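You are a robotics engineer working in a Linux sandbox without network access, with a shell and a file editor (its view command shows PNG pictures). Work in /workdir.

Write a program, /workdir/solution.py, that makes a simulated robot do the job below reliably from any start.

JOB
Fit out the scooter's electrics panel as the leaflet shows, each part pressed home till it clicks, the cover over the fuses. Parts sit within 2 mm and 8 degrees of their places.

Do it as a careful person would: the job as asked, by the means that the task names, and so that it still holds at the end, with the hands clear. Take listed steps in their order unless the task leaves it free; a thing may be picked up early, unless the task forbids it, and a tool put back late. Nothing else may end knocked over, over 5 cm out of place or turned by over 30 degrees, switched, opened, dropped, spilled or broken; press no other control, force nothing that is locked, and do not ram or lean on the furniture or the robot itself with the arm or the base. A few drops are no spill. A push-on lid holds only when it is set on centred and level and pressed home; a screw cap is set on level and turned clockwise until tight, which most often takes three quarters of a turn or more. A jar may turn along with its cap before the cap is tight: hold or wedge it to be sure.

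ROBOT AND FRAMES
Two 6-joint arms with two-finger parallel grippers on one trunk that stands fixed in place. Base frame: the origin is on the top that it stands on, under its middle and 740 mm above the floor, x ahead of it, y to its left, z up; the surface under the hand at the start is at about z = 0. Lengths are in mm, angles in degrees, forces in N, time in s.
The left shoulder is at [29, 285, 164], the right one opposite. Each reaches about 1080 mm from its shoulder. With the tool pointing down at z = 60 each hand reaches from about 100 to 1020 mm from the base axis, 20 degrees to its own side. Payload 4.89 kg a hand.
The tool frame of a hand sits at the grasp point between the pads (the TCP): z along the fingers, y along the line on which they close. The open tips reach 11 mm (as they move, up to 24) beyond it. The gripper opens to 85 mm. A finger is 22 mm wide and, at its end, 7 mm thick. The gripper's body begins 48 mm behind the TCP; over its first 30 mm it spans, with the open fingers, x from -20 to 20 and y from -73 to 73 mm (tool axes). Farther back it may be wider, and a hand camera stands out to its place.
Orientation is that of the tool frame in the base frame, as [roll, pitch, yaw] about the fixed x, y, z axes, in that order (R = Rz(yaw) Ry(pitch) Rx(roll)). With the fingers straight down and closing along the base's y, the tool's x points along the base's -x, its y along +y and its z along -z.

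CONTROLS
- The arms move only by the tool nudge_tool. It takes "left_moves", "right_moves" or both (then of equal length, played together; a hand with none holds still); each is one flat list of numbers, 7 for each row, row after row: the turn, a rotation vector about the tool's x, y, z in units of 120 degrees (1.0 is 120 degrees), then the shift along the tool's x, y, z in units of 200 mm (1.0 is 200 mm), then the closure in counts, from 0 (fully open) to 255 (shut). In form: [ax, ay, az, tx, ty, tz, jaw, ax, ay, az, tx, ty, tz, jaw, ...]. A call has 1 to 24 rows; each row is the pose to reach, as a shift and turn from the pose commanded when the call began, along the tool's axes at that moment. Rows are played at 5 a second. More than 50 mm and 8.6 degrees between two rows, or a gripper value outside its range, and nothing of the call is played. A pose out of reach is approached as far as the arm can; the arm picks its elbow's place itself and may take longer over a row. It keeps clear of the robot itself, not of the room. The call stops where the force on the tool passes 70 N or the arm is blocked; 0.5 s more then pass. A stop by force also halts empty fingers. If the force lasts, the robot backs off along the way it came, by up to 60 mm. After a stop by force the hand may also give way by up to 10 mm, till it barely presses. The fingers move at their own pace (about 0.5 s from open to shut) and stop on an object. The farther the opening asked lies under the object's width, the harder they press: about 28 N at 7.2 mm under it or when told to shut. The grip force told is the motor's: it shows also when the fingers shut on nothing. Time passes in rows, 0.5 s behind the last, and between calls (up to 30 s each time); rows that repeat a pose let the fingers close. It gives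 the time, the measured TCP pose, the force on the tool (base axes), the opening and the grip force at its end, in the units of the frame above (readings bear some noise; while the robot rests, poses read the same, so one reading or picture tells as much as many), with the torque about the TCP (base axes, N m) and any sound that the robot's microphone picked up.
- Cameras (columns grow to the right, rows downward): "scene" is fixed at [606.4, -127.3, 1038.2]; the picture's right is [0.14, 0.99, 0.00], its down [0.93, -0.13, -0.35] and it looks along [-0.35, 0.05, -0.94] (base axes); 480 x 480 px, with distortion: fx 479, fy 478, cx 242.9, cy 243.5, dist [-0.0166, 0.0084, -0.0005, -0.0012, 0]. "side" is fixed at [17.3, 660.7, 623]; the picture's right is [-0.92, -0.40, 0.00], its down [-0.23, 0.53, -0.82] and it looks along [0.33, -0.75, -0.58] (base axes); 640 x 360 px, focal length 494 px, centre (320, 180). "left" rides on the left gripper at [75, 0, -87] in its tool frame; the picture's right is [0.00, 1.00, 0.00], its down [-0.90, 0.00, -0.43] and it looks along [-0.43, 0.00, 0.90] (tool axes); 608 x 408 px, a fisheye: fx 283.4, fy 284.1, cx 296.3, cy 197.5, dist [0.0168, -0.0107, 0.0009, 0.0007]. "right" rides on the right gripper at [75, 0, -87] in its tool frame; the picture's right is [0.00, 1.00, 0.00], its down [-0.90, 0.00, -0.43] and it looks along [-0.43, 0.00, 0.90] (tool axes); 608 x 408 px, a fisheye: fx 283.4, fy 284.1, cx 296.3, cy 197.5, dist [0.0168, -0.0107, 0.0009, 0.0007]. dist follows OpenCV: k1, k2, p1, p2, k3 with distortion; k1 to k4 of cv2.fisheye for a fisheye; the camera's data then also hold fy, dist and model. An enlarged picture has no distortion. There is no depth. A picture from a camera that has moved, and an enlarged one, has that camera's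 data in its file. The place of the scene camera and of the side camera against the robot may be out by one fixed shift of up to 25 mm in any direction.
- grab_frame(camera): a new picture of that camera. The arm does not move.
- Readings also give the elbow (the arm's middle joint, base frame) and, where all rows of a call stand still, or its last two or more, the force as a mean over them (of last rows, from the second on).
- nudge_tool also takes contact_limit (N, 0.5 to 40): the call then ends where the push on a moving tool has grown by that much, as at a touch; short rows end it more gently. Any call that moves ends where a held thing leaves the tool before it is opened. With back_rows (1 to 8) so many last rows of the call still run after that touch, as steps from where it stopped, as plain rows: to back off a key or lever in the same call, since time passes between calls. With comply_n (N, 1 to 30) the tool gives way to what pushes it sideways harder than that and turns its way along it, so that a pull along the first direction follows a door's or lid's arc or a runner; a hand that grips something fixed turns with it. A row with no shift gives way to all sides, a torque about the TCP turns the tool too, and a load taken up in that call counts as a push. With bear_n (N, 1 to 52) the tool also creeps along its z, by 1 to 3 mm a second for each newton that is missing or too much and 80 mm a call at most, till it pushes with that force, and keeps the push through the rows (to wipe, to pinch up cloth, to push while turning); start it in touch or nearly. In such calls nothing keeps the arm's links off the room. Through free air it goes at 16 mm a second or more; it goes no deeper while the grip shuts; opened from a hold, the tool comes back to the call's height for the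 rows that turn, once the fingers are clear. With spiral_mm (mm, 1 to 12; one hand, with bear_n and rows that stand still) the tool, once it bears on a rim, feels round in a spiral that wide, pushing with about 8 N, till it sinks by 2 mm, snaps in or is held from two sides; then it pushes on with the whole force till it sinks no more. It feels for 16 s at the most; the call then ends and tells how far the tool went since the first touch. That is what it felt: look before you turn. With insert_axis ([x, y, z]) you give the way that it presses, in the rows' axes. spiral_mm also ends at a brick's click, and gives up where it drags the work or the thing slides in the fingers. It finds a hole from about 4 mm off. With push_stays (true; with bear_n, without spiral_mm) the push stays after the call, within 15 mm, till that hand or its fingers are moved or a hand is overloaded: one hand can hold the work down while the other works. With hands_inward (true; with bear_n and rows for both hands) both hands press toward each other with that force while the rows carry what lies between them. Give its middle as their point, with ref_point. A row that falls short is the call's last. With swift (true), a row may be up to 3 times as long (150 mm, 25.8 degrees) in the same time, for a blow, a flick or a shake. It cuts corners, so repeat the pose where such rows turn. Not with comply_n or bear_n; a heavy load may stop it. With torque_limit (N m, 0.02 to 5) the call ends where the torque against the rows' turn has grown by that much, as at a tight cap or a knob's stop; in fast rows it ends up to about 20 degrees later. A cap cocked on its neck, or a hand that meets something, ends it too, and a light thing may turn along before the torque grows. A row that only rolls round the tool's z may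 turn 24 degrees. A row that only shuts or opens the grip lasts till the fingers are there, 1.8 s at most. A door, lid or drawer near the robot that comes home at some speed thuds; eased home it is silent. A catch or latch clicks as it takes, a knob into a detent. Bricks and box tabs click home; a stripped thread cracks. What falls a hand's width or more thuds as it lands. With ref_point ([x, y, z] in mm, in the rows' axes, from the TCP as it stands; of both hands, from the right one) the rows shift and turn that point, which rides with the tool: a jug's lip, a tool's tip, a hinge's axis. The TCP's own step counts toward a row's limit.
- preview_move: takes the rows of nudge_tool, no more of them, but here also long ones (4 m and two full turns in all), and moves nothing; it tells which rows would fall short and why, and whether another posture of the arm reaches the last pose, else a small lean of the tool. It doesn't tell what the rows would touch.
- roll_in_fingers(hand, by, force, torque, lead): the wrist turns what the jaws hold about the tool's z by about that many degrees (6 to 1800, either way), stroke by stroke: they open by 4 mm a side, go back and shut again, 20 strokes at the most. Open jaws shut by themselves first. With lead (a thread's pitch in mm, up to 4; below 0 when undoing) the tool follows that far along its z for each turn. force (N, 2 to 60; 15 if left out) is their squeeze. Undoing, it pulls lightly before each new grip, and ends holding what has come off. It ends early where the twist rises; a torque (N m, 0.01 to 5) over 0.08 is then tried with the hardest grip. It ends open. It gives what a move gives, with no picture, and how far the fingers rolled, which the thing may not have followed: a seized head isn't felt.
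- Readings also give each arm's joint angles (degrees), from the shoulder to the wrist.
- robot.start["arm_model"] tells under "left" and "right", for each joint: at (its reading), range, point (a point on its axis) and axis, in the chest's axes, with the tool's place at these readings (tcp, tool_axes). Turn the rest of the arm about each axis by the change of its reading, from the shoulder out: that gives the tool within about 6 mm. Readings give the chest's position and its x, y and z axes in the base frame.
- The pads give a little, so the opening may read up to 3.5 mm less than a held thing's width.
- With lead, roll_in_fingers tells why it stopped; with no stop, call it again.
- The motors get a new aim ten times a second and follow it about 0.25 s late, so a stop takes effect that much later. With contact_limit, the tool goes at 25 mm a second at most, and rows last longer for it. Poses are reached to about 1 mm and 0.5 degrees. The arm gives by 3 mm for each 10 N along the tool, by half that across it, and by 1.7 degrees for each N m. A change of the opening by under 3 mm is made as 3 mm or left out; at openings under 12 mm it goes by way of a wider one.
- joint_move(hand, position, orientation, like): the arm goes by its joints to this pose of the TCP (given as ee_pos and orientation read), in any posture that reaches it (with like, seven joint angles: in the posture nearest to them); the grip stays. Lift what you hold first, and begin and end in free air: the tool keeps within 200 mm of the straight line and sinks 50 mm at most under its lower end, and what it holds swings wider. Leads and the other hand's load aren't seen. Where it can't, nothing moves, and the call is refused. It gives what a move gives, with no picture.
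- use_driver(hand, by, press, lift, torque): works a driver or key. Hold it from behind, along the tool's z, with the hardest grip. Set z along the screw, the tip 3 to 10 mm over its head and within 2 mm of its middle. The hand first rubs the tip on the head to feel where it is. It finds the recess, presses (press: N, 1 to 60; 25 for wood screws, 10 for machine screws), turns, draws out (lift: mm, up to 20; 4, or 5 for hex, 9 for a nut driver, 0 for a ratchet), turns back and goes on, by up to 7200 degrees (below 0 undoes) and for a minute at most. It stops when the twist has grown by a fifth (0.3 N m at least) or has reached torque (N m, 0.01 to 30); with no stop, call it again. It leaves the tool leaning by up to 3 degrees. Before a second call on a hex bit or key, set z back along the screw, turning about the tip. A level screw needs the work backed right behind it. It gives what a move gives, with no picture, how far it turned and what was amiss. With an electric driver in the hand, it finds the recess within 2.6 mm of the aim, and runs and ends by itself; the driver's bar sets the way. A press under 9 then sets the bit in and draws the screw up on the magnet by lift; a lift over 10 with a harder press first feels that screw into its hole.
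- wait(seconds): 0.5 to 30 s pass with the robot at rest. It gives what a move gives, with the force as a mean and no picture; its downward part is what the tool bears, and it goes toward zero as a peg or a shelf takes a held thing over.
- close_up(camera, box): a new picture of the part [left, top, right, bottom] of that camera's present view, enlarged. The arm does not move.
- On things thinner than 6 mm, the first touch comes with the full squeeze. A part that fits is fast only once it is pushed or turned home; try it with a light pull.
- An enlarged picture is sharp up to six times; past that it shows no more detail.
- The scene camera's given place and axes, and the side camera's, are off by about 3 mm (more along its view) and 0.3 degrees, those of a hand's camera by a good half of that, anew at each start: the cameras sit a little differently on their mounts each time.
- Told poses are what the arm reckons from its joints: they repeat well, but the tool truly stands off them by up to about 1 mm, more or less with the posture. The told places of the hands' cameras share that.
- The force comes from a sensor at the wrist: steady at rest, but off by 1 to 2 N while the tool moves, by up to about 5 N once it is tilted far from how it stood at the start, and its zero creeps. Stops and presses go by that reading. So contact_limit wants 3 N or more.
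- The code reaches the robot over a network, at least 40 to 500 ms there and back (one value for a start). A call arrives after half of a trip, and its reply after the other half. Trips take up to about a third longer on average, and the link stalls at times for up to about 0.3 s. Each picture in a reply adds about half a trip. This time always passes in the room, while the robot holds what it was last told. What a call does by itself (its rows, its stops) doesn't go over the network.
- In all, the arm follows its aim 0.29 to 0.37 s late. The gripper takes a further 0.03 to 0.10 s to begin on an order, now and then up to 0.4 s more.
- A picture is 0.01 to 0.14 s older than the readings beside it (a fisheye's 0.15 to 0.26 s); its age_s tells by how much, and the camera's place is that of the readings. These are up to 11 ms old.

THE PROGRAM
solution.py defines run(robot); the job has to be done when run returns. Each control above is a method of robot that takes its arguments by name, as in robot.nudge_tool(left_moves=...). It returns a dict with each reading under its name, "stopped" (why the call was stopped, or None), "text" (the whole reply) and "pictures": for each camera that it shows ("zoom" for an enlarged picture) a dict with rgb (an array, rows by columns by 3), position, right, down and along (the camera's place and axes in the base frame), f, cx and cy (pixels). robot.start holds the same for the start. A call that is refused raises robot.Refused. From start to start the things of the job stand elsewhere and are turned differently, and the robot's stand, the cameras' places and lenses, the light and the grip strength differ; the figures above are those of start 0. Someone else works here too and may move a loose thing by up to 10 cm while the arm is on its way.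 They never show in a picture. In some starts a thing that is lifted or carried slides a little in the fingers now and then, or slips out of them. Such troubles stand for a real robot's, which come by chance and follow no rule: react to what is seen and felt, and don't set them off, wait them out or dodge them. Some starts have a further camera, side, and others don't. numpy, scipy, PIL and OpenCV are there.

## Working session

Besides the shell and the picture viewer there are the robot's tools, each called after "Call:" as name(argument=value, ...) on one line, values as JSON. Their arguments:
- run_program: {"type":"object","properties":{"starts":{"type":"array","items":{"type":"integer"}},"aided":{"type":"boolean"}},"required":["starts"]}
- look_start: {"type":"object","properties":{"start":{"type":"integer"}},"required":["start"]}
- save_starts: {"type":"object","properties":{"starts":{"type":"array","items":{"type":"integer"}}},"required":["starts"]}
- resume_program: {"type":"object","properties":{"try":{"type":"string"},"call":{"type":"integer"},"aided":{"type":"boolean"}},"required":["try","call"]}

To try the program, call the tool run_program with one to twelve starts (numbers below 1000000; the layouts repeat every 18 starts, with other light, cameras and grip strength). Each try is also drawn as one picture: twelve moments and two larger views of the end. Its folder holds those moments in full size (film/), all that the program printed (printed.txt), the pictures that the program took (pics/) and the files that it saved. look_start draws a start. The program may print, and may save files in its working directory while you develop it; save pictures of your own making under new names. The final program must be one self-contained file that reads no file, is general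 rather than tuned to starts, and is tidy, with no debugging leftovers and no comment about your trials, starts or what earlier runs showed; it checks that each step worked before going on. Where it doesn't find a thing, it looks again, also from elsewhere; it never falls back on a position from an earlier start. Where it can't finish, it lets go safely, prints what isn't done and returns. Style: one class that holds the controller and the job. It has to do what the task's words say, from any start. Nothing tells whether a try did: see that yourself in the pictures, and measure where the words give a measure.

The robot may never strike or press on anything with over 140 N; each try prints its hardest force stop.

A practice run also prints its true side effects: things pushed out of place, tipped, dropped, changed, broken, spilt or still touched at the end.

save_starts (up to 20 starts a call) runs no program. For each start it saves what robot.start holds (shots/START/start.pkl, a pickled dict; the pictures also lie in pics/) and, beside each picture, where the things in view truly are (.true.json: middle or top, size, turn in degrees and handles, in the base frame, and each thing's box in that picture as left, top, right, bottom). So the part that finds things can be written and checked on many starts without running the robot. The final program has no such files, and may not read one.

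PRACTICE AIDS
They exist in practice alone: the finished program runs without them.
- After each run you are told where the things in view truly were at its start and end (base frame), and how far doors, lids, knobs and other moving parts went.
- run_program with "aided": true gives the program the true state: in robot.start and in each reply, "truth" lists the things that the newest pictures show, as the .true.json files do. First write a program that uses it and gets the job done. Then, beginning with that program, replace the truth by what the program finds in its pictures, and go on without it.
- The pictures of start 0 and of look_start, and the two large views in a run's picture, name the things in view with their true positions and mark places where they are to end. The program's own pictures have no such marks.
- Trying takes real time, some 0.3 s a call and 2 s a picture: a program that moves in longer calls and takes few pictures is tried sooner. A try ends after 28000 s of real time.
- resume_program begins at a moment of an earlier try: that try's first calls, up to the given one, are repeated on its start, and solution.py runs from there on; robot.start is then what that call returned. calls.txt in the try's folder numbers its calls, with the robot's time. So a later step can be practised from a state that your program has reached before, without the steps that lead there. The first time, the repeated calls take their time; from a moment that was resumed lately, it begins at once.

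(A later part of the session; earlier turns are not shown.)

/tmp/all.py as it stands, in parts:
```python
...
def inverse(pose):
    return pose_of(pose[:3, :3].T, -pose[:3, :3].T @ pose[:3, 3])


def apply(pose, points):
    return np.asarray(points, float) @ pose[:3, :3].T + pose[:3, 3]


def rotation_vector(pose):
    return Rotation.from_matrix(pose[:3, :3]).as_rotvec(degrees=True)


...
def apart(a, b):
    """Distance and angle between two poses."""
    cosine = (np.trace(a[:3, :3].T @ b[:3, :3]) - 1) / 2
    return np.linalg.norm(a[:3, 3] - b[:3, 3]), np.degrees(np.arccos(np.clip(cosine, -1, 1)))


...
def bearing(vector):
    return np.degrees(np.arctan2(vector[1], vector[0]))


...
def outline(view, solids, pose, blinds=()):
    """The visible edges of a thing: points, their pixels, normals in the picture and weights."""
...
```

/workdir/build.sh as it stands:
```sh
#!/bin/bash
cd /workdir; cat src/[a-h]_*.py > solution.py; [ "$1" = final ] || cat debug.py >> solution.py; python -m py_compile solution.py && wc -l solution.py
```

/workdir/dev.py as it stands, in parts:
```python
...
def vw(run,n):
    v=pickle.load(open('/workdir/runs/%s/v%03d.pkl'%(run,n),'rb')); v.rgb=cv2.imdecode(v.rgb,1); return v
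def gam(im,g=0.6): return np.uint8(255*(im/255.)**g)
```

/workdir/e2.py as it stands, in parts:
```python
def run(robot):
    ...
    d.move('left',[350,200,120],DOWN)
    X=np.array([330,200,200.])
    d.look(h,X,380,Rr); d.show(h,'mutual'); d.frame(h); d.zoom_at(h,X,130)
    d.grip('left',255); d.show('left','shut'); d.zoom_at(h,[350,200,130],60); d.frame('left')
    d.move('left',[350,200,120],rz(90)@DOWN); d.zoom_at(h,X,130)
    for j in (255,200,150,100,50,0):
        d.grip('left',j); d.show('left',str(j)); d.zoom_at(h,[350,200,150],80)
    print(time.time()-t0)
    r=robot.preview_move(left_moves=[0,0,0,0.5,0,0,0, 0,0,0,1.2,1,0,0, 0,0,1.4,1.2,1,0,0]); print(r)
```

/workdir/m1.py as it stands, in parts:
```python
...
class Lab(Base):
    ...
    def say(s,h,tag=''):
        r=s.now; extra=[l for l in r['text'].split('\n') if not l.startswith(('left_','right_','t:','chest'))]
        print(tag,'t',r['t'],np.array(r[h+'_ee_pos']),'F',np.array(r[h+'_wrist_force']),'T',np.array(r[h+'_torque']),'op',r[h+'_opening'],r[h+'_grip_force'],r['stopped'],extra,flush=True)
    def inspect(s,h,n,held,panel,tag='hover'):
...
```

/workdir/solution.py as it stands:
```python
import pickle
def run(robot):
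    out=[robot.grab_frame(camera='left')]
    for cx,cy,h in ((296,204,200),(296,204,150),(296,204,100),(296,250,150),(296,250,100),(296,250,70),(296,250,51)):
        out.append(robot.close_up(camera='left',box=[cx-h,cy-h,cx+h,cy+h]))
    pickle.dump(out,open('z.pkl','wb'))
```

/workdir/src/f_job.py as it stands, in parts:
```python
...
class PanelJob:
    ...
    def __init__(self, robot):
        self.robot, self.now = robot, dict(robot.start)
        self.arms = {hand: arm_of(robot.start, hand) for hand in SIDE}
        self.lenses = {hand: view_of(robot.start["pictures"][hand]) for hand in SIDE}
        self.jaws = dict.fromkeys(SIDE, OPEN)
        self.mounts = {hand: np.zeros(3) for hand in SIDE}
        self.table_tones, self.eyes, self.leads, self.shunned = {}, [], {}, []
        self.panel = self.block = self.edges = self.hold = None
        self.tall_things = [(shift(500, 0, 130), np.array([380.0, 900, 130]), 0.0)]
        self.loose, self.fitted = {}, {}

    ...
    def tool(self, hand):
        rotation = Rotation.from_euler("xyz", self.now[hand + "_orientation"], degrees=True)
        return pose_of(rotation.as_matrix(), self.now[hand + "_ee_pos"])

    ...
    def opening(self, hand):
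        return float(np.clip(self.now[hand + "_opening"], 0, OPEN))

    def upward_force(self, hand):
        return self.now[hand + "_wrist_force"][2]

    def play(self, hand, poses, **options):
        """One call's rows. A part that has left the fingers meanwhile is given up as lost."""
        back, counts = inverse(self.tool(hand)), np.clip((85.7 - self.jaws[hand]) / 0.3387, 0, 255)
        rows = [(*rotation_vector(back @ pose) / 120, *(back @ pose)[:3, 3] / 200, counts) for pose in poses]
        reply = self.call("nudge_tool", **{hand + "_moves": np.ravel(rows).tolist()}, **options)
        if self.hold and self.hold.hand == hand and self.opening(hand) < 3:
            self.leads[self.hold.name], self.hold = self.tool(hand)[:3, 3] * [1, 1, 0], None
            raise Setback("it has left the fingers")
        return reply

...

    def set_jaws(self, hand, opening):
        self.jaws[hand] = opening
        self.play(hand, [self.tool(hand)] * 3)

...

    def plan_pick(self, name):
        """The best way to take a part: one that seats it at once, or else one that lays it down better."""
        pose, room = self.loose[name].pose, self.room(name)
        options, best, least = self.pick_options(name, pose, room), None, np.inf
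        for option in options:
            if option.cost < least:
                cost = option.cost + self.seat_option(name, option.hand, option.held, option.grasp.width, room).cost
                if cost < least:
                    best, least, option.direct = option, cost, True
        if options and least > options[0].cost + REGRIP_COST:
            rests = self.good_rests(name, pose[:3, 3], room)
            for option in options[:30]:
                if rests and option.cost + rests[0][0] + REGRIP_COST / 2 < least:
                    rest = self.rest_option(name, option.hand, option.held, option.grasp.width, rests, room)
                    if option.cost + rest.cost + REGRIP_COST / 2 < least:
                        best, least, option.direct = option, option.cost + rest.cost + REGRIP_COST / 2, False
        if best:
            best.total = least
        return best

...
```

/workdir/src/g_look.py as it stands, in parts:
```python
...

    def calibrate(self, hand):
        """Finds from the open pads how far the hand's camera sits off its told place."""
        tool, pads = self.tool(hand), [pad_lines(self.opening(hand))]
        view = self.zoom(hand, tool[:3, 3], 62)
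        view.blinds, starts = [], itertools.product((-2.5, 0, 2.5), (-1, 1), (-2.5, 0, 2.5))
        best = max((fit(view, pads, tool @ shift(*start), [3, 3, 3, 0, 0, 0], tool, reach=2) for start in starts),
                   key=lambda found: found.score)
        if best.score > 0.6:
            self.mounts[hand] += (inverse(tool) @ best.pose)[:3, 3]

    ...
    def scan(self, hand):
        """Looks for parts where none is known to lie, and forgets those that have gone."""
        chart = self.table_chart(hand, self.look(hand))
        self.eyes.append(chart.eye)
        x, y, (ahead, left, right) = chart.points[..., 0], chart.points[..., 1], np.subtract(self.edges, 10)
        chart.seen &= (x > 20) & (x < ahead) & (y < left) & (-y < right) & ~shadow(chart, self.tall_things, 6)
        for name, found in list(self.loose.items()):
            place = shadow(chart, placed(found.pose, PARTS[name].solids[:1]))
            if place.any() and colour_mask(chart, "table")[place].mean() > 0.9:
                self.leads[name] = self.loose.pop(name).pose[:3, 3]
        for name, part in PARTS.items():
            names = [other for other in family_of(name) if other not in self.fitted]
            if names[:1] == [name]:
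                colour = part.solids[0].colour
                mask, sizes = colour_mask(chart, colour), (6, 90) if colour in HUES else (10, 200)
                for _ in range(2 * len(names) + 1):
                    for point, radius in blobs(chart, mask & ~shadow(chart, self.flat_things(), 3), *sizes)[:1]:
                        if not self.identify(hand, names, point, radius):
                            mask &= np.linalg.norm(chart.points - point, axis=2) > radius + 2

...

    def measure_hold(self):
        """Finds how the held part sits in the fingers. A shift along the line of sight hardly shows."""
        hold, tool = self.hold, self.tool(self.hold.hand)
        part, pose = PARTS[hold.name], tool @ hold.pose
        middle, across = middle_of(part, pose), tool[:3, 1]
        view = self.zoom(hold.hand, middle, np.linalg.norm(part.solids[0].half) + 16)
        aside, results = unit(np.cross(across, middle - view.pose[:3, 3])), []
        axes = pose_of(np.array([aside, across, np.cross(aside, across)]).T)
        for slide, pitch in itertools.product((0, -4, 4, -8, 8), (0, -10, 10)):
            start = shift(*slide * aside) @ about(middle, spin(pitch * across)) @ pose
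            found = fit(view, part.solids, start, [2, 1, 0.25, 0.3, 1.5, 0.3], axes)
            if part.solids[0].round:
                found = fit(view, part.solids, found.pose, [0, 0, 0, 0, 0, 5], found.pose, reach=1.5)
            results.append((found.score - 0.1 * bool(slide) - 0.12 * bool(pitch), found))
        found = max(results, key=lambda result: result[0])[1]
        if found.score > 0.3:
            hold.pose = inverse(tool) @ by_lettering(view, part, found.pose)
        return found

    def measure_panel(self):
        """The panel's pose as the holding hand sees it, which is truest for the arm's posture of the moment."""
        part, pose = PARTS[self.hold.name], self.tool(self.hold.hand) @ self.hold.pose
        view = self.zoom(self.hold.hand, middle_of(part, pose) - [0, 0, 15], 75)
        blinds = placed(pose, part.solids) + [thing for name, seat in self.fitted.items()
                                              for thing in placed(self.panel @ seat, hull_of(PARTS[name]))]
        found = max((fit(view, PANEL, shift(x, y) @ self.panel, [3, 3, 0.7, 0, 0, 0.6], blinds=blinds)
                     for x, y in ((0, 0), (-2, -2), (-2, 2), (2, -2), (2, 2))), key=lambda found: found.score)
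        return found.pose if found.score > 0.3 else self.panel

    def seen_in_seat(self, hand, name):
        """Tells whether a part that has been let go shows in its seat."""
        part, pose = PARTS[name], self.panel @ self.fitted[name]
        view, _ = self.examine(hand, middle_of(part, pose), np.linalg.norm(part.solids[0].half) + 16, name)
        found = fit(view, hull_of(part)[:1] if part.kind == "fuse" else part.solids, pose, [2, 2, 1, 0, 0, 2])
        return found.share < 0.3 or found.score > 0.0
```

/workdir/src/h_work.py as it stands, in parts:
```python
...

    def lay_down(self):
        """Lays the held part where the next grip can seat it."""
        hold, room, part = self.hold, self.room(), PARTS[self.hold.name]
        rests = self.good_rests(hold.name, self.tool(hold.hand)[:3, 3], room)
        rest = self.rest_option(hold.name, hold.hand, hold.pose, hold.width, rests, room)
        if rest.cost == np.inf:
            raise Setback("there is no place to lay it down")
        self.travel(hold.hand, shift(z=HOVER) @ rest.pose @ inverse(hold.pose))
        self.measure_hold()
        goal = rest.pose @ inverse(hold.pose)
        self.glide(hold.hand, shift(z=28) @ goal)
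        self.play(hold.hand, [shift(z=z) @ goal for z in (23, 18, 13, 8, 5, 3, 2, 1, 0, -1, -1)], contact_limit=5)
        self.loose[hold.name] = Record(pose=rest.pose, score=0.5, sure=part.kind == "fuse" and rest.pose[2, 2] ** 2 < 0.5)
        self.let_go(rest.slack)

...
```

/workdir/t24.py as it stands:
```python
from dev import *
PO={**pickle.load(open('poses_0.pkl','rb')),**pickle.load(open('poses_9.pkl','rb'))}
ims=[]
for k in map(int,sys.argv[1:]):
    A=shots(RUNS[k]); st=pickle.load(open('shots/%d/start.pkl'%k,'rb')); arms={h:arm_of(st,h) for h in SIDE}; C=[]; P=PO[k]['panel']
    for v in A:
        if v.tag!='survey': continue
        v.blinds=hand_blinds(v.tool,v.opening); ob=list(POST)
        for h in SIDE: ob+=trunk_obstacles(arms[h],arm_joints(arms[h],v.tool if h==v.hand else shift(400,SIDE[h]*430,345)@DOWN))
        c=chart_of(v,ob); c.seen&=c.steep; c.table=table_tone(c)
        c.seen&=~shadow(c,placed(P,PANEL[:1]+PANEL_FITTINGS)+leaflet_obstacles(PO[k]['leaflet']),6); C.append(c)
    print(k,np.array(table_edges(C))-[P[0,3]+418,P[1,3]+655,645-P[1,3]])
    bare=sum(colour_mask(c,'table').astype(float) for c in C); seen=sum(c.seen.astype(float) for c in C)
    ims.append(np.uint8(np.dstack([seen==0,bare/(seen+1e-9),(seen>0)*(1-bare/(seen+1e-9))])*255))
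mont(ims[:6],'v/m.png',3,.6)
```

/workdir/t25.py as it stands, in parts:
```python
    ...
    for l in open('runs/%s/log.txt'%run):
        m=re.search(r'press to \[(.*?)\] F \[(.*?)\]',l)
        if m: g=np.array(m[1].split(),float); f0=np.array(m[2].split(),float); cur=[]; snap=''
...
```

```bash
cd /workdir; export OMP_NUM_THREADS=1; cat > debug.py <<'E'


# ================= development logging (not part of the final program)
import os, pickle, re, time, traceback
np.set_printoptions(precision=2, suppress=True, linewidth=200, legacy='1.25')
LOG = open('log.txt', 'w'); COUNT = [0, 0]; JOB = [None]
def log(*a): _print('[%d %.0f]' % (COUNT[1], JOB[0].now['t']), re.sub(r'array|\s+(?=[\s\]])|(?<=\[)\s+', '', ' '.join(map(str, a))) if a[0] != 'CRASH' else a[1], file=LOG, flush=True)
def tilt_of(T): return round(np.degrees(np.arccos(min(1, -T[2, 2]))))
def snap(v, items, tag):
    im = v.rgb[..., ::-1].copy()
    for solids, pose, bl in items:
        if pose is not None:
            for p in outline(v, solids, pose, bl).pixels: cv2.circle(im, tuple(np.round(p * 16).astype(int)), 14, (0, 255, 0), -1, cv2.LINE_AA, 4)
    cv2.imwrite('d%03d_%s.jpg' % (COUNT[1], tag.replace(' ', '_')), im)
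def keep(s): pickle.dump({k: v for k, v in vars(s).items() if k not in ('robot', 'last', 'lenses', 'now')} | {'now': {k: v for k, v in s.now.items() if k != 'pictures'}}, open('s%03d.pkl' % COUNT[1], 'wb'))
def wrap(name):
    def deco(f):
        old = getattr(PanelJob, name); setattr(PanelJob, name, lambda s, *a, **k: f(s, lambda *b, **c: old(s, *b, **c), *a, **k))
    return deco
@wrap('call')
def _(s, old, control, **k):
    JOB[0] = s; COUNT[1] += 1; r = old(control, **k)
    extra = [l for l in r['text'].split('\n') if not l.startswith(('left', 'right', 't:', 'chest'))]
    if control == 'preview_move' or r.get('stopped') or any('heard' in l for l in extra): log('  reply', r.get('stopped'), [l for l in extra if 'heard' in l or not r.get('stopped')])
    if getattr(s, 'verbose', 0) and control == 'nudge_tool':
        h = 'left' if 'left_moves' in k else 'right'; log('    ', np.array(r[h + '_ee_pos']), 'F', np.array(r[h + '_wrist_force']), 'op', r[h + '_opening'])
    return r
@wrap('view')
def _(s, old, hand, p):
    v = s.last = old(hand, p); v.tool = s.tool(hand); v.hand = hand; v.opening = s.opening(hand)
    pickle.dump(Record(**{**vars(v), 'rgb': cv2.imencode('.png', v.rgb)[1]}), open('v%03d.pkl' % COUNT[1], 'wb')); return v
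@wrap('calibrate')
def _(s, old, hand): old(hand); log('mount', hand, s.mounts[hand])
@wrap('survey')
def _(s, old):
    old(); log('SURVEY panel', s.panel[:3, 3], round(bearing(s.panel[:3, 0]), 2), 'block', s.block[:2, 3], 'leaf', s.tall_things[0][0][:3, 3], 'edges', np.array(s.edges), 'missing', [n for n in PARTS if n not in s.loose])
_recognise = recognise; SEEN = []
def recognise(view, chart, part, *a, **k):
    r = _recognise(view, chart, part, *a, **k); SEEN.append(([n for n, p in PARTS.items() if p is part][0], r)); return r
_fit = fit; FITS = [None]
def fit(*a, **k): FITS[0] = _fit(*a, **k); return FITS[0]
@wrap('identify')
def _(s, old, hand, names, point, radius, *a):
    SEEN.clear(); ok = old(hand, names, point, radius, *a); R = sorted(SEEN, key=lambda x: -x[1].score); n, r = R[0]
    log('identify', ok, point[:2].round(), round(radius), [(m, round(x.score, 2)) for m, x in R[:2]], r.pose is not None and (r.pose[:3, 3].round(1), r.pose[2, 2].round(1), round(r.share, 2)))
    snap(s.last, [(PARTS[n].solids, r.pose, ())], 'id ' + n); return ok
@wrap('advance')
def _(s, old, name): keep(s); old(name)
@wrap('inspect')
def _(s, old, name):
    P = s.loose[name].pose; old(name); log('inspected', name, np.array(apart(P, s.loose[name].pose)))
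@wrap('find')
def _(s, old, name): log('FIND', name); old(name)
@wrap('route')
def _(s, old, hand, goal):
    t = time.process_time(); r = old(hand, goal); t = time.process_time() - t
    if t > 2: log('slow route %.1fs' % t, len(r))
    return r
@wrap('plan_pick')
def _(s, old, name):
    t = time.process_time(); p = old(name)
    log('PLAN', name, p and (p.hand, 'direct' if p.direct else 'relay', 'tilt', tilt_of(p.tool), 'camera', 'top' if p.tool[2, 0] > 0 else 'low', 'w', float(p.grasp.width), 'slack', p.slack, round(p.total, 1)), '%.1fs' % (time.process_time() - t)); return p
@wrap('track')
def _(s, old, hand, name):
    P = s.loose[name].pose
    try: old(hand, name)
    except Setback:
        log('track FAILED'); snap(s.last, [(PARTS[name].solids, P, ())], 'gone ' + name); raise
    r = s.loose[name]; log('track', r.pose[:3, 3], 'moved', np.array(apart(P, r.pose)), 'score %.2f edges %.2f' % (r.score, r.edges), 'up', r.pose[2, :3]); snap(s.last, [(PARTS[name].solids, r.pose, ())], 'at ' + name)
@wrap('set_jaws')
def _(s, old, hand, o):
    old(hand, o)
    if o == 0: log('shut', s.opening(hand), s.now[hand + '_grip_force'], 'F', np.array(s.now[hand + '_wrist_force']))
@wrap('measure_hold')
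def _(s, old, *a, **k):
    H = s.hold.pose; r = old(*a, **k); c = PARTS[s.hold.name].solids[0].centre
    log('hold', apply(s.hold.pose, c) - apply(H, c), rotation_vector(s.hold.pose @ inverse(H)), 'score %.2f share %.2f' % (r.score, r.share), 'tilt', tilt_of(s.tool(s.hold.hand)), 'camera', 'top' if s.tool(s.hold.hand)[2, 0] > 0 else 'low')
    snap(s.last, [(PARTS[s.hold.name].solids, s.tool(s.hold.hand) @ s.hold.pose, ())], 'hold ' + s.hold.name); return r
@wrap('measure_panel')
def _(s, old):
    P = old(); log('panel off', P[:3, 3] - s.panel[:3, 3], round(bearing(P[:3, 0]), 2))
    snap(s.last, [(PARTS[s.hold.name].solids, s.tool(s.hold.hand) @ s.hold.pose, ()), (PANEL, P, ())], 'panel ' + s.hold.name)
    return P
@wrap('seen_in_seat')
def _(s, old, hand, name):
    r = old(hand, name); f = FITS[0]; log('SEAT', name, r, 'score %.2f share %.2f' % (f.score, f.share), 'off', (inverse(s.panel @ s.fitted[name]) @ f.pose)[:3, 3])
    snap(s.last, [(PARTS[name].solids, f.pose, ())], 'seat ' + name); return r
@wrap('press')
def _(s, old, hand, goal, *a, **k):
    log('press to', goal[:3, 3], 'F', np.array(s.now[hand + '_wrist_force'])); s.verbose = 1
    try: r = old(hand, goal, *a, **k)
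    finally: s.verbose = 0
    log('PRESSED', s.hold and s.hold.name, r); return r
@wrap('drag')
def _(s, old, name):
    log('DRAG', name, s.loose[name].pose[:3, 3]); s.verbose = 1
    try: old(name)
    finally: s.verbose = 0
@wrap('lay_down')
def _(s, old, *a):
    n = s.hold.name; old(*a); log('laid', n, s.loose[n].pose[:3, 3] if n in s.loose else None)
_print = print
def print(*a, **k):
    log('!!', *a); _print(*a, **k)
_run = run
def run(robot):
    try: _run(robot)
    except Exception: log('CRASH', traceback.format_exc()); _print('CRASH', traceback.format_exc()[-600:])
    log('END cpu %.0f' % time.process_time())
E
./build.sh; (timeout 500 python3 t12.py 0 1 2 3 4 5 6 7 8 > o1.txt 2>&1 &  timeout 500 python3 t12.py 9 10 11 12 13 14 15 16 17 > o2.txt 2>&1; wait); cut -c1-250 o1.txt o2.txt | head -70; python3 t24.py 0 1 2 3 4 5 2>&1 | tail
```

```text
1720 solution.py
0 15s blk [0.58 0.38 0.37 0.42 0.38 0.41] [-2. -1.] -0 5s | pan 0.63 | pan2 0.69 [4.3 0.3]
1 16s blk [0.6  0.45 0.43 0.44 0.4  0.45] [-3. -3.] 0 5s | pan 0.65 | pan2 0.75 [1.4 0. ]
2 15s blk [0.63 0.51 0.49 0.28 0.35 0.42] [-0. -0.] -0 5s | pan 0.66 | pan2 0.69 [1.3 0.2]
3 14s blk [0.66 0.49 0.47 0.22 0.37 0.27] [ 1. -1.] 0 4s | pan 0.69 | pan2 0.53 [5.2 0.1]
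4 14s blk [0.66 0.47 0.39 0.28 0.4  0.46] [-1.  2.] -0 4s | igni 0.41/0.66 | pan 0.66 | pan2 0.55 [3.3 0.1]
5 17s blk [0.59 0.49 0.42 0.23 0.37 0.37] [-1. -1.] -1 4s | pan 0.66 | pan2 0.70 [0.8 0.1] | volt 0.32/0.79 o-0.39
6 17s blk [0.56 0.4  0.39 0.25 0.46 0.34] [-0. -0.] 0 5s | flas 0.57/0.88 o-0.11 | pan 0.64 | pan2 0.71 [2.8 0.1]
7 14s blk [0.71 0.37 0.41 0.54 0.39 0.33] [ 2. -5.] 0 5s | blue 0.75/1.00 BAD | diod 0.58/0.86 o-0.12 | pan 0.66 | pan2 0.62 [2.2 0.3]
8 17s blk [0.56 0.42 0.39 0.47 0.35 0.44] [ 1. -1.] 0 5s | pan 0.68 | pan2 0.69 [1.3 0.1] | star 0.64/0.61 o-0.09
9 15s blk [0.62 0.38 0.35 0.21 0.25 0.37] [-1.  1.] -1 5s | pan 0.67 | pan2 0.73 [0.9 0. ] | star 0.74/0.67 o-0.11
10 15s blk [0.6  0.48 0.4  0.43 0.56 0.47] [-0.  1.] 0 5s | pan 0.65 | pan2 0.72 [4.1 0.3]
11 14s blk [0.58 0.47 0.23 0.36 0.36 0.36] [-1. -1.] 1 5s | pan 0.64 | pan2 0.59 [4.5 0.2]
12 14s blk [0.63 0.33 0.42 0.41 0.25 0.43] [0. 3.] -0 4s | flas 0.58/0.73 o-0.04 | pan 0.63 | pan2 0.67 [5.2 0.2]
13 13s blk [0.58 0.43 0.26 0.36 0.4  0.47] [1. 3.] 0 4s | pan 0.65 | pan2 0.66 [2.6 0. ] | volt 0.55/1.00 o-0.50 BAD
14 14s blk [0.57 0.43 0.4  0.37 0.46 0.34] [-1.  2.] -0 4s | pan 0.66 | pan2 0.68 [1.7 0. ]
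15 16s blk [0.55 0.33 0.41 0.4  0.42 0.41] [ 3. -1.] -0 4s | pan 0.59 | pan2 0.65 [1.3 0. ]
16 15s blk [0.67 0.52 0.48 0.41 0.43 0.43] [-3.  0.] 0 5s | pan 0.66 | pan2 0.43 [4.4 0.1]
17 15s blk [0.51 0.4  0.42 0.44 0.42 0.43] [-3.  1.] 0 4s | pan 0.62 | pan2 0.64 [1.2 0.1] | star 0.54/0.64 o-0.02 | volt 0.74/0.10 o-0.23
0 [   7.21   -3.01 -118.99]
1 [   7.83   -2.19 -119.81]
2 [   8.39 -189.46    1.46]
3 [   2.1 -191.6    3.6]
4 [  2.97 -90.   -20.  ]
5 [  11.08 -140.02    6.02]
```

Call:
run_program(starts=[100,101,102,103,104,107])

```text
start 100: the program ran to its end; ended at 1240 s after 636 calls; force stops 0; side effects: none; picture: runs/015_start100/film.png
truly, at the start (base frame, mm): starter relay middle [496.0, 156.0, 14.0], turned -28.0 degrees; lamp relay middle [467.0, 273.0, 14.0], turned -51.0 degrees; flasher relay middle [183.0, -78.0, 15.0], turned 116.0 degrees; ignition unit middle [491.0, -95.0, 15.0], turned 119.0 degrees; voltage regulator middle [490.0, -203.0, 16.0], turned -20.0 degrees; diode pack middle [127.0, 245.0, 8.0], turned 155.0 degrees; orange fuse middle [137.0, -220.0, 3.0], turned -8.0 degrees; red fuse middle [237.0, -105.0, 3.0], turned -117.0 degrees; blue fuse middle [378.0, -227.0, 3.0], turned 19.0 degrees; yellow fuse middle [219.0, -258.0, 3.0], turned -128.0 degrees; green fuse middle [232.0, 23.0, 3.0], turned -33.0 degrees; fuse cover middle [340.0, 317.0, 12.0], turned -112.0 degrees; leaflet middle [662.0, 38.0, 133.0], turned -89.0 degrees; fuse block middle [290.0, -240.0, 6.0], turned -90.0 degrees
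truly, at the end (base frame, mm): starter relay middle [407.0, 125.0, 43.0], turned 180.0 degrees; lamp relay middle [405.0, 70.0, 42.0], turned 180.0 degrees; flasher relay middle [405.0, 15.0, 44.0], turned 180.0 degrees; ignition unit middle [405.0, -55.0, 39.0], turned -90.0 degrees; voltage regulator middle [330.0, -62.0, 40.0], turned -90.0 degrees; diode pack middle [325.0, -5.0, 38.0], turned 90.0 degrees; orange fuse middle [325.0, 125.0, 34.0], turned 90.0 degrees; red fuse middle [325.0, 101.0, 34.0], turned 90.0 degrees; blue fuse middle [325.0, 77.0, 34.0], turned 91.0 degrees; yellow fuse middle [325.0, 53.0, 35.0], turned 90.0 degrees; green fuse middle [325.0, 29.0, 35.0], turned 90.0 degrees; fuse cover middle [325.0, 77.0, 36.0], turned -90.0 degrees
starter relay: it is not where it was
green fuse: it has left the fingers

start 101: the program ran to its end; ended at 1191 s after 549 calls; force stops 0; side effects: none; picture: runs/015_start101/film.png
truly, at the start (base frame, mm): starter relay middle [309.0, 316.0, 14.0], turned 128.0 degrees; lamp relay middle [293.0, 423.0, 14.0], turned 3.0 degrees; flasher relay middle [160.0, 206.0, 15.0], turned -112.0 degrees; ignition unit middle [99.0, 37.0, 15.0], turned 51.0 degrees; voltage regulator middle [276.0, -399.0, 16.0], turned 13.0 degrees; diode pack middle [409.0, 114.0, 8.0], turned -157.0 degrees; orange fuse middle [268.0, -342.0, 3.0], turned 36.0 degrees; red fuse middle [164.0, 111.0, 3.0], turned 176.0 degrees; blue fuse middle [449.0, -187.0, 3.0], turned 127.0 degrees; yellow fuse middle [310.0, -132.0, 3.0], turned 34.0 degrees; green fuse middle [176.0, -118.0, 3.0], turned -8.0 degrees; fuse cover middle [446.0, 358.0, 12.0], turned 81.0 degrees; leaflet middle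 [604.0, 205.0, 133.0], turned -90.0 degrees; fuse block middle [240.0, -190.0, 6.0], turned -90.0 degrees
truly, at the end (base frame, mm): starter relay middle [355.0, 175.0, 43.0], turned 90.0 degrees; lamp relay middle [355.0, 120.0, 43.0], turned 90.0 degrees; flasher relay middle [355.0, 65.0, 44.0], turned 90.0 degrees; ignition unit middle [355.0, -5.0, 39.0], turned 90.0 degrees; voltage regulator middle [280.0, -12.0, 40.0], turned 90.0 degrees; diode pack middle [275.0, 45.0, 38.0], turned -89.0 degrees; orange fuse middle [275.0, 175.0, 34.0], turned 91.0 degrees; red fuse middle [275.0, 151.0, 35.0], turned 91.0 degrees; blue fuse middle [275.0, 127.0, 34.0], turned 90.0 degrees; yellow fuse middle [275.0, 103.0, 34.0], turned 91.0 degrees; green fuse middle [275.0, 79.0, 33.0], turned 91.0 degrees; fuse cover middle [275.0, 127.0, 36.0], turned 90.0 degrees
diode pack: the left arm did not get through
diode pack: the left arm did not get through
diode pack: the left arm did not get through
diode pack: the left arm did not get through
diode pack: the right arm did not get through
diode pack: the right arm did not get through

start 102: the program ran to its end; ended at 760 s after 403 calls; force stops 0; side effects: none; picture: runs/015_start102/film.png
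truly, at the start (base frame, mm): starter relay middle [185.0, 222.0, 14.0], turned 95.0 degrees; lamp relay middle [269.0, 214.0, 14.0], turned 162.0 degrees; flasher relay middle [233.0, -55.0, 15.0], turned -84.0 degrees; ignition unit middle [487.0, -97.0, 15.0], turned 7.0 degrees; voltage regulator middle [454.0, -176.0, 16.0], turned -60.0 degrees; diode pack middle [318.0, 316.0, 8.0], turned -34.0 degrees; orange fuse middle [341.0, -192.0, 3.0], turned -24.0 degrees; red fuse middle [215.0, 104.0, 3.0], turned -14.0 degrees; blue fuse middle [492.0, 72.0, 3.0], turned 21.0 degrees; yellow fuse middle [203.0, 41.0, 3.0], turned -21.0 degrees; green fuse middle [191.0, -326.0, 3.0], turned -159.0 degrees; fuse cover middle [589.0, 387.0, 12.0], turned 89.0 degrees; leaflet middle [641.0, 67.0, 133.0], turned -91.0 degrees; fuse block middle [290.0, -240.0, 6.0], turned -90.0 degrees
truly, at the end (base frame, mm): starter relay middle [405.0, 125.0, 42.0], turned -179.0 degrees; lamp relay middle [405.0, 70.0, 42.0], turned -180.0 degrees; flasher relay middle [405.0, 15.0, 44.0], turned -180.0 degrees; ignition unit middle [405.0, -55.0, 39.0], turned -90.0 degrees; voltage regulator middle [330.0, -62.0, 40.0], turned -90.0 degrees; diode pack middle [325.0, -5.0, 38.0], turned 90.0 degrees; orange fuse middle [325.0, 125.0, 34.0], turned 90.0 degrees; red fuse middle [325.0, 101.0, 34.0], turned 90.0 degrees; blue fuse middle [325.0, 77.0, 34.0], turned 89.0 degrees; yellow fuse middle [325.0, 53.0, 35.0], turned 90.0 degrees; green fuse middle [325.0, 29.0, 34.0], turned 90.0 degrees; fuse cover middle [325.0, 77.0, 36.0], turned 90.0 degrees

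start 103: the program ran to its end; ended at 1177 s after 646 calls; force stops 0; side effects: none; picture: runs/015_start103/film.png
truly, at the start (base frame, mm): starter relay middle [356.0, 271.0, 14.0], turned -139.0 degrees; lamp relay middle [218.0, 94.0, 14.0], turned 89.0 degrees; flasher relay middle [420.0, 67.0, 15.0], turned 127.0 degrees; ignition unit middle [497.0, -244.0, 15.0], turned 165.0 degrees; voltage regulator middle [346.0, -150.0, 16.0], turned 49.0 degrees; diode pack middle [275.0, 337.0, 8.0], turned 77.0 degrees; orange fuse middle [136.0, -23.0, 3.0], turned 1.0 degrees; red fuse middle [194.0, -55.0, 3.0], turned -178.0 degrees; blue fuse middle [164.0, -141.0, 3.0], turned -83.0 degrees; yellow fuse middle [180.0, -235.0, 3.0], turned 132.0 degrees; green fuse middle [431.0, -345.0, 3.0], turned -100.0 degrees; fuse cover middle [60.0, 119.0, 12.0], turned -14.0 degrees; leaflet middle [588.0, 55.0, 133.0], turned -91.0 degrees; fuse block middle [240.0, -240.0, 6.0], turned -90.0 degrees
truly, at the end (base frame, mm): starter relay middle [355.0, 125.0, 43.0], turned -90.0 degrees; lamp relay middle [355.0, 70.0, 43.0], turned -90.0 degrees; flasher relay middle [354.0, 15.0, 44.0], turned -89.0 degrees; ignition unit middle [355.0, -55.0, 39.0], turned 89.0 degrees; voltage regulator middle [280.0, -62.0, 40.0], turned 90.0 degrees; diode pack middle [275.0, -5.0, 40.0], turned -90.0 degrees; orange fuse middle [275.0, 125.0, 34.0], turned 90.0 degrees; red fuse middle [275.0, 101.0, 35.0], turned -90.0 degrees; blue fuse middle [275.0, 77.0, 35.0], turned 90.0 degrees; yellow fuse middle [275.0, 53.0, 35.0], turned -90.0 degrees; green fuse middle [275.0, 29.0, 34.0], turned 90.0 degrees; fuse cover middle [275.0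, 77.0, 36.0], turned 90.0 degrees
flasher relay: it has shifted in the fingers
flasher relay: it is not where it was
yellow fuse: it has left the fingers
red fuse: it has left the fingers

start 104: the simulator could not run this start; take another

start 107: the program ran to its end; ended at 609 s after 389 calls; force stops 0; side effects: none; picture: runs/015_start107/film.png
truly, at the start (base frame, mm): starter relay middle [237.0, -34.0, 14.0], turned 174.0 degrees; lamp relay middle [366.0, 209.0, 14.0], turned -173.0 degrees; flasher relay middle [376.0, 266.0, 15.0], turned 17.0 degrees; ignition unit middle [402.0, -317.0, 15.0], turned -159.0 degrees; voltage regulator middle [105.0, -286.0, 16.0], turned 166.0 degrees; diode pack middle [452.0, 196.0, 8.0], turned -55.0 degrees; orange fuse middle [358.0, -408.0, 3.0], turned -116.0 degrees; red fuse middle [380.0, -258.0, 3.0], turned 129.0 degrees; blue fuse middle [423.0, -402.0, 3.0], turned -147.0 degrees; yellow fuse middle [198.0, -187.0, 3.0], turned -172.0 degrees; green fuse middle [189.0, -357.0, 3.0], turned -61.0 degrees; fuse cover middle [119.0, 197.0, 12.0], turned 88.0 degrees; leaflet middle [593.0, -85.0, 133.0], turned -97.0 degrees; fuse block middle [290.0, -340.0, 6.0], turned -90.0 degrees
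truly, at the end (base frame, mm): starter relay middle [405.0, 25.0, 42.0], turned 180.0 degrees; lamp relay middle [405.0, -30.0, 42.0], turned -90.0 degrees; flasher relay middle [405.0, -85.0, 44.0], turned 179.0 degrees; ignition unit middle [405.0, -155.0, 39.0], turned -90.0 degrees; voltage regulator middle [330.0, -162.0, 40.0], turned -90.0 degrees; diode pack middle [325.0, -105.0, 39.0], turned -90.0 degrees; red fuse middle [325.0, 1.0, 35.0], turned 91.0 degrees; yellow fuse middle [325.0, -47.0, 34.0], turned 91.0 degrees; green fuse middle [325.0, -71.0, 35.0], turned 90.0 degrees; fuse cover middle [325.0, -23.0, 36.0], turned 90.0 degrees
blue fuse: it has left the fingers
```

View /workdir/runs/015_start107/film.png

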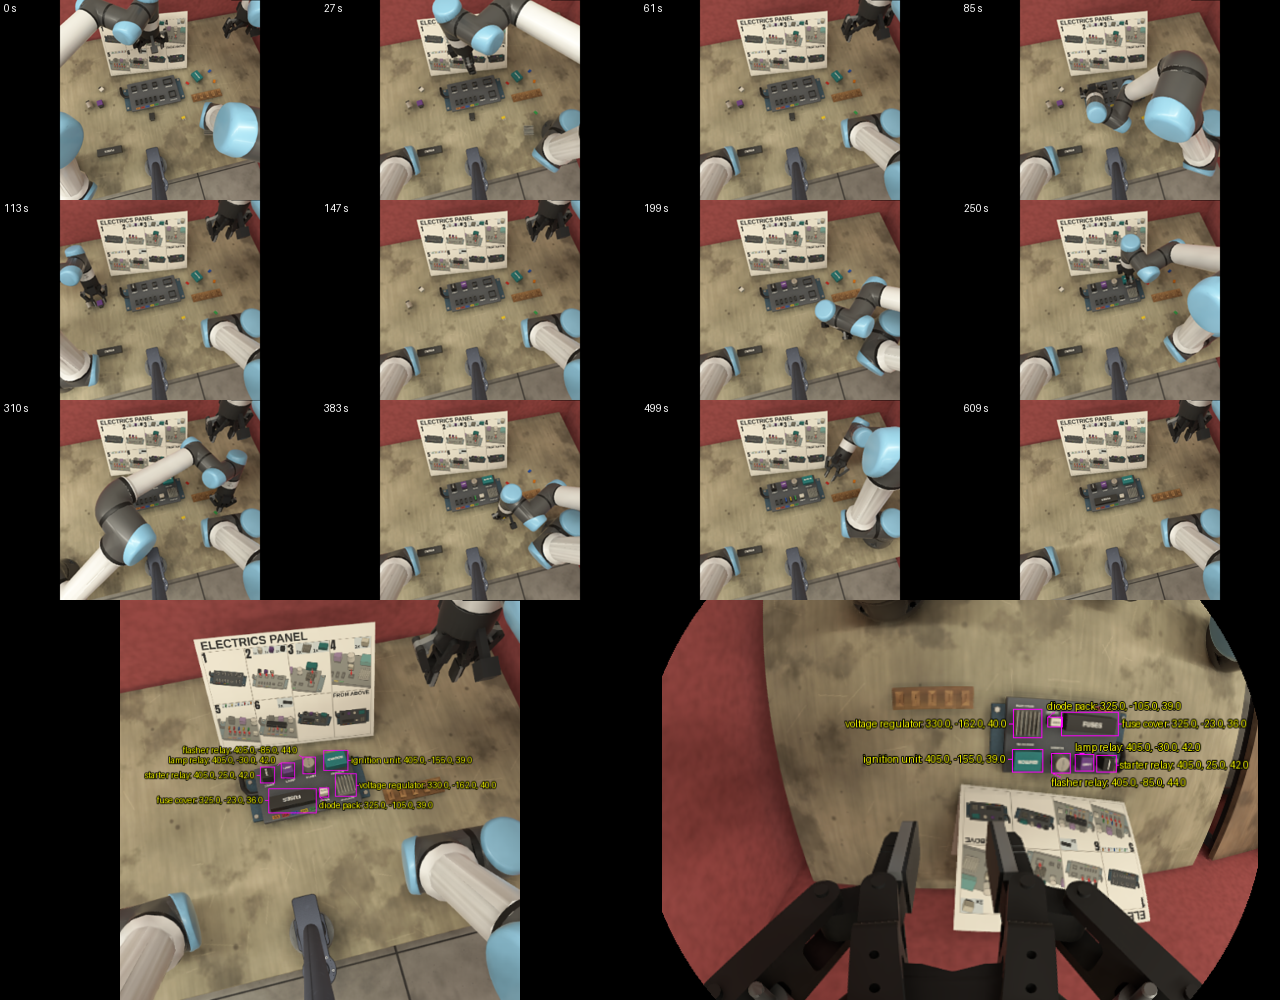

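```bash
cd /workdir; for r in runs/015*; do echo $r; cat $r/printed.txt | tail -5 | cut -c1-200; grep -hE "SURVEY|SEAT|END|slow|DRAG|FIND" $r/log.txt | cut -c1-170; done
```

```text
runs/015_start100
starter relay: it is not where it was
green fuse: it has left the fingers
[32 56] SURVEY panel [359.73 27.42 -0.] -0.15 block [289.92 -240.91] leaf [649.11 37.31 130.24] edges [787. 685. 619.] missing []
[38 82] FIND starter relay
[69 144] SEAT starter relay True score 0.37 share 1.00 off [2.96 -1.71 -1.17]
[95 193] SEAT lamp relay True score 0.83 share 1.00 off [3.16 -1.95 -1.34]
[123 254] SEAT flasher relay True score 0.78 share 1.00 off [2.62 -1.11 -0.27]
[151 308] SEAT voltage regulator True score 0.84 share 1.00 off [1.29 2.35 -1.25]
[179 359] SEAT ignition unit True score 0.86 share 1.00 off [-0.21 -3.13 -1.14]
[226 461] SEAT diode pack True score 0.75 share 0.78 off [1.76 1.88 -0.41]
[238 488] FIND green fuse
[310 627] SEAT green fuse True score 0.84 share 0.82 off [0.98 0.58 -0.16]
[441 841] SEAT yellow fuse True score 0.94 share 0.82 off [0.79 -0.35 -0.42]
[497 961] SEAT blue fuse True score 0.76 share 0.82 off [0.81 0.19 -0.17]
[565 1089] SEAT red fuse True score 0.92 share 0.82 off [0.42 0.81 -0.51]
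[606 1181] SEAT orange fuse True score 0.81 share 0.82 off [0.84 0.77 -0.38]
[634 1234] SEAT fuse cover True score 0.72 share 1.00 off [-0.22 -2.01 -0.92]
[636 1240] END cpu 125
runs/015_start101
diode pack: the left arm did not get through
diode pack: the left arm did not get through
diode pack: the left arm did not get through
diode pack: the right arm did not get through
diode pack: the right arm did not get through
[33 58] SURVEY panel [308.32 78.64 -0.] 0.27 block [238.81 -190.5] leaf [587.02 207.14 130.24] edges [733. 697. 565.] missing ['orange fuse']
[56 109] SEAT starter relay True score 0.79 share 0.86 off [2.31 -0.49 -0.27]
[101 206] SEAT lamp relay True score 0.92 share 0.60 off [2.33 -1.23 0.51]
[180 383] SEAT flasher relay True score 0.71 share 0.80 off [1.23 -0.89 -0.84]
[208 433] SEAT voltage regulator True score 0.81 share 1.00 off [-1.08 -2.19 -0.65]
[236 484] SEAT ignition unit True score 0.86 share 1.00 off [0.05 -0.79 -1.35]
[339 756] SEAT diode pack True score 0.76 share 0.88 off [-0.4 -1.81 -0.35]
[367 813] SEAT green fuse True score 0.92 share 0.82 off [1.7 0.44 -0.46]
[405 893] SEAT yellow fuse True score 0.94 share 0.82 off [1.77 0.05 -0.44]
[429 937] SEAT blue fuse True score 0.84 share 1.00 off [1.81 -0.29 -0.14]
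[471 1025] SEAT red fuse True score 0.91 share 1.00 off [1.91 -0.51 0.4]
[471 1025] FIND orange fuse
[520 1134] SEAT orange fuse True score 0.90 share 0.82 off [1.63 0.23 -0.12]
[547 1186] SEAT fuse cover True score 0.83 share 1.00 off [-0.66 -1.07 -0.82]
[549 1191] END cpu 184
runs/015_start102
[35 58] SURVEY panel [359.17 28.8 -0.] 0.01 block [289.54 -240.49] leaf [627.7 67.88 130.24] edges [787. 685. 619.] missing []
[62 111] SEAT starter relay True score 0.85 share 0.83 off [0.66 -2.37 0.75]
[88 155] SEAT lamp relay True score 0.91 share 0.83 off [0.59 -2.37 0.62]
[116 215] SEAT flasher relay True score 0.81 share 1.00 off [2.03 -0.84 -0.87]
[144 265] SEAT voltage regulator True score 0.85 share 1.00 off [-0.1 1.3 -1.49]
[171 310] SEAT ignition unit True score 0.90 share 1.00 off [0.13 1.57 -1.64]
[199 364] SEAT diode pack True score 0.55 share 0.78 off [-0.37 0.42 -0.96]
[239 437] SEAT green fuse True score 0.70 share 0.82 off [0.09 0.32 -0.63]
[268 492] SEAT yellow fuse True score 0.75 share 0.82 off [0.8 -0.86 -0.24]
[309 573] SEAT blue fuse True score 0.92 share 1.00 off [1.14 -1.72 0.22]
[348 648] SEAT red fuse True score 0.76 share 1.00 off [0.85 -0.46 0.12]
[374 698] SEAT orange fuse True score 0.90 share 0.79 off [0.14 0.69 -1.3]
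[401 755] SEAT fuse cover True score 0.75 share 1.00 off [1. 0.09 -0.12]
[403 760] END cpu 83
runs/015_start103
flasher relay: it has shifted in the fingers
flasher relay: it is not where it was
yellow fuse: it has left the fingers
red fuse: it has left the fingers
[36 64] SURVEY panel [310.5 27. -0.] -0.07 block [240.6 -241.38] leaf [572.81 55.91 130.24] edges [733. 685. 619.] missing []
[61 112] SEAT starter relay True score 0.71 share 0.83 off [0.05 -3.89 0.56]
[105 201] SEAT lamp relay True score 0.68 share 0.83 off [0.18 -3.61 -0.03]
[264 464] FIND flasher relay
[293 522] SEAT flasher relay True score 0.78 share 0.79 off [-0.27 -4.13 0.79]
[319 569] SEAT voltage regulator True score 0.81 share 1.00 off [0.92 -3.62 -1.93]
[344 610] SEAT ignition unit True score 0.95 share 1.00 off [-0.45 3.06 -2.18]
[383 674] SEAT diode pack True score 0.68 share 0.62 off [-0.57 -3.78 0.74]
[410 726] SEAT green fuse True score 0.60 share 0.82 off [-0.82 0.19 -0.44]
[436 780] FIND yellow fuse
[463 825] SEAT yellow fuse True score 0.83 share 0.82 off [-1.01 1.47 -0.8]
[515 907] SEAT blue fuse True score 0.67 share 0.82 off [-1.31 0.34 -0.23]
[540 962] FIND red fuse
[576 1030] SEAT red fuse True score 0.89 share 0.82 off [-1.11 0.76 -0.55]
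[616 1118] SEAT orange fuse True score 0.61 share 1.00 off [-1.27 -0.98 0.27]
[644 1171] SEAT fuse cover True score 0.73 share 1.00 off [0.61 -2.47 -0.56]
[646 1177] END cpu 125
runs/015_start104
Not done: the yellow fuse is not fitted.
Not done: the blue fuse is not fitted.
Not done: the red fuse is not fitted.
Not done: the orange fuse is not fitted.
Not done: the fuse cover is not fitted.
[32 56] SURVEY panel [359.19 29.27 -0.] -0.08 block [290.01 -239.62] leaf [645.61 46.29 130.24] edges [787. 685. 613.] missing []
[56 113] SEAT starter relay True score 0.78 share 1.00 off [0.77 0.14 -0.66]
[199 485] SEAT lamp relay True score 0.90 share 0.81 off [0.36 -2.26 -0.11]
[213 526] END cpu 2129
runs/015_start107
blue fuse: it has left the fingers
[33 45] SURVEY panel [358.72 -69.48 -0.] 0.2 block [288.92 -340.25] leaf [576.64 -84.55 130.24] edges [781. 583. 697.] missing []
[60 93] SEAT starter relay True score 0.89 share 0.81 off [-0.07 -1.48 -1.06]
[88 137] SEAT lamp relay True score 0.82 share 1.00 off [-1.05 -0.46 -1.28]
[116 182] SEAT flasher relay True score 0.74 share 1.00 off [-0.82 -1.43 -0.53]
[143 228] SEAT voltage regulator True score 0.80 share 1.00 off [-2.1 0.18 -1.53]
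[170 263] SEAT ignition unit True score 0.81 share 1.00 off [-0.38 -0. -1.01]
[196 305] SEAT diode pack True score 0.84 share 0.78 off [0.44 1.06 -0.82]
[196 305] DRAG green fuse [192.74 -366.14 2.6]
[201 320] FIND green fuse
[231 367] SEAT green fuse True score 0.93 share 1.00 off [1.37 -1.54 -0.13]
[273 434] SEAT yellow fuse True score 0.87 share 0.82 off [1.24 -1.1 -0.89]
[285 460] FIND blue fuse
[312 494] SEAT blue fuse True score 0.91 share 1.00 off [1.56 -1.24 -0.04]
[336 529] SEAT red fuse True score 0.70 share 1.00 off [1.48 -1.15 -0.19]
[361 566] SEAT orange fuse True score 0.91 share 0.82 off [1.68 -0.35 -0.59]
[388 605] SEAT fuse cover True score 0.82 share 0.88 off [-0.8 -0.13 -0.9]
[389 610] END cpu 79
```

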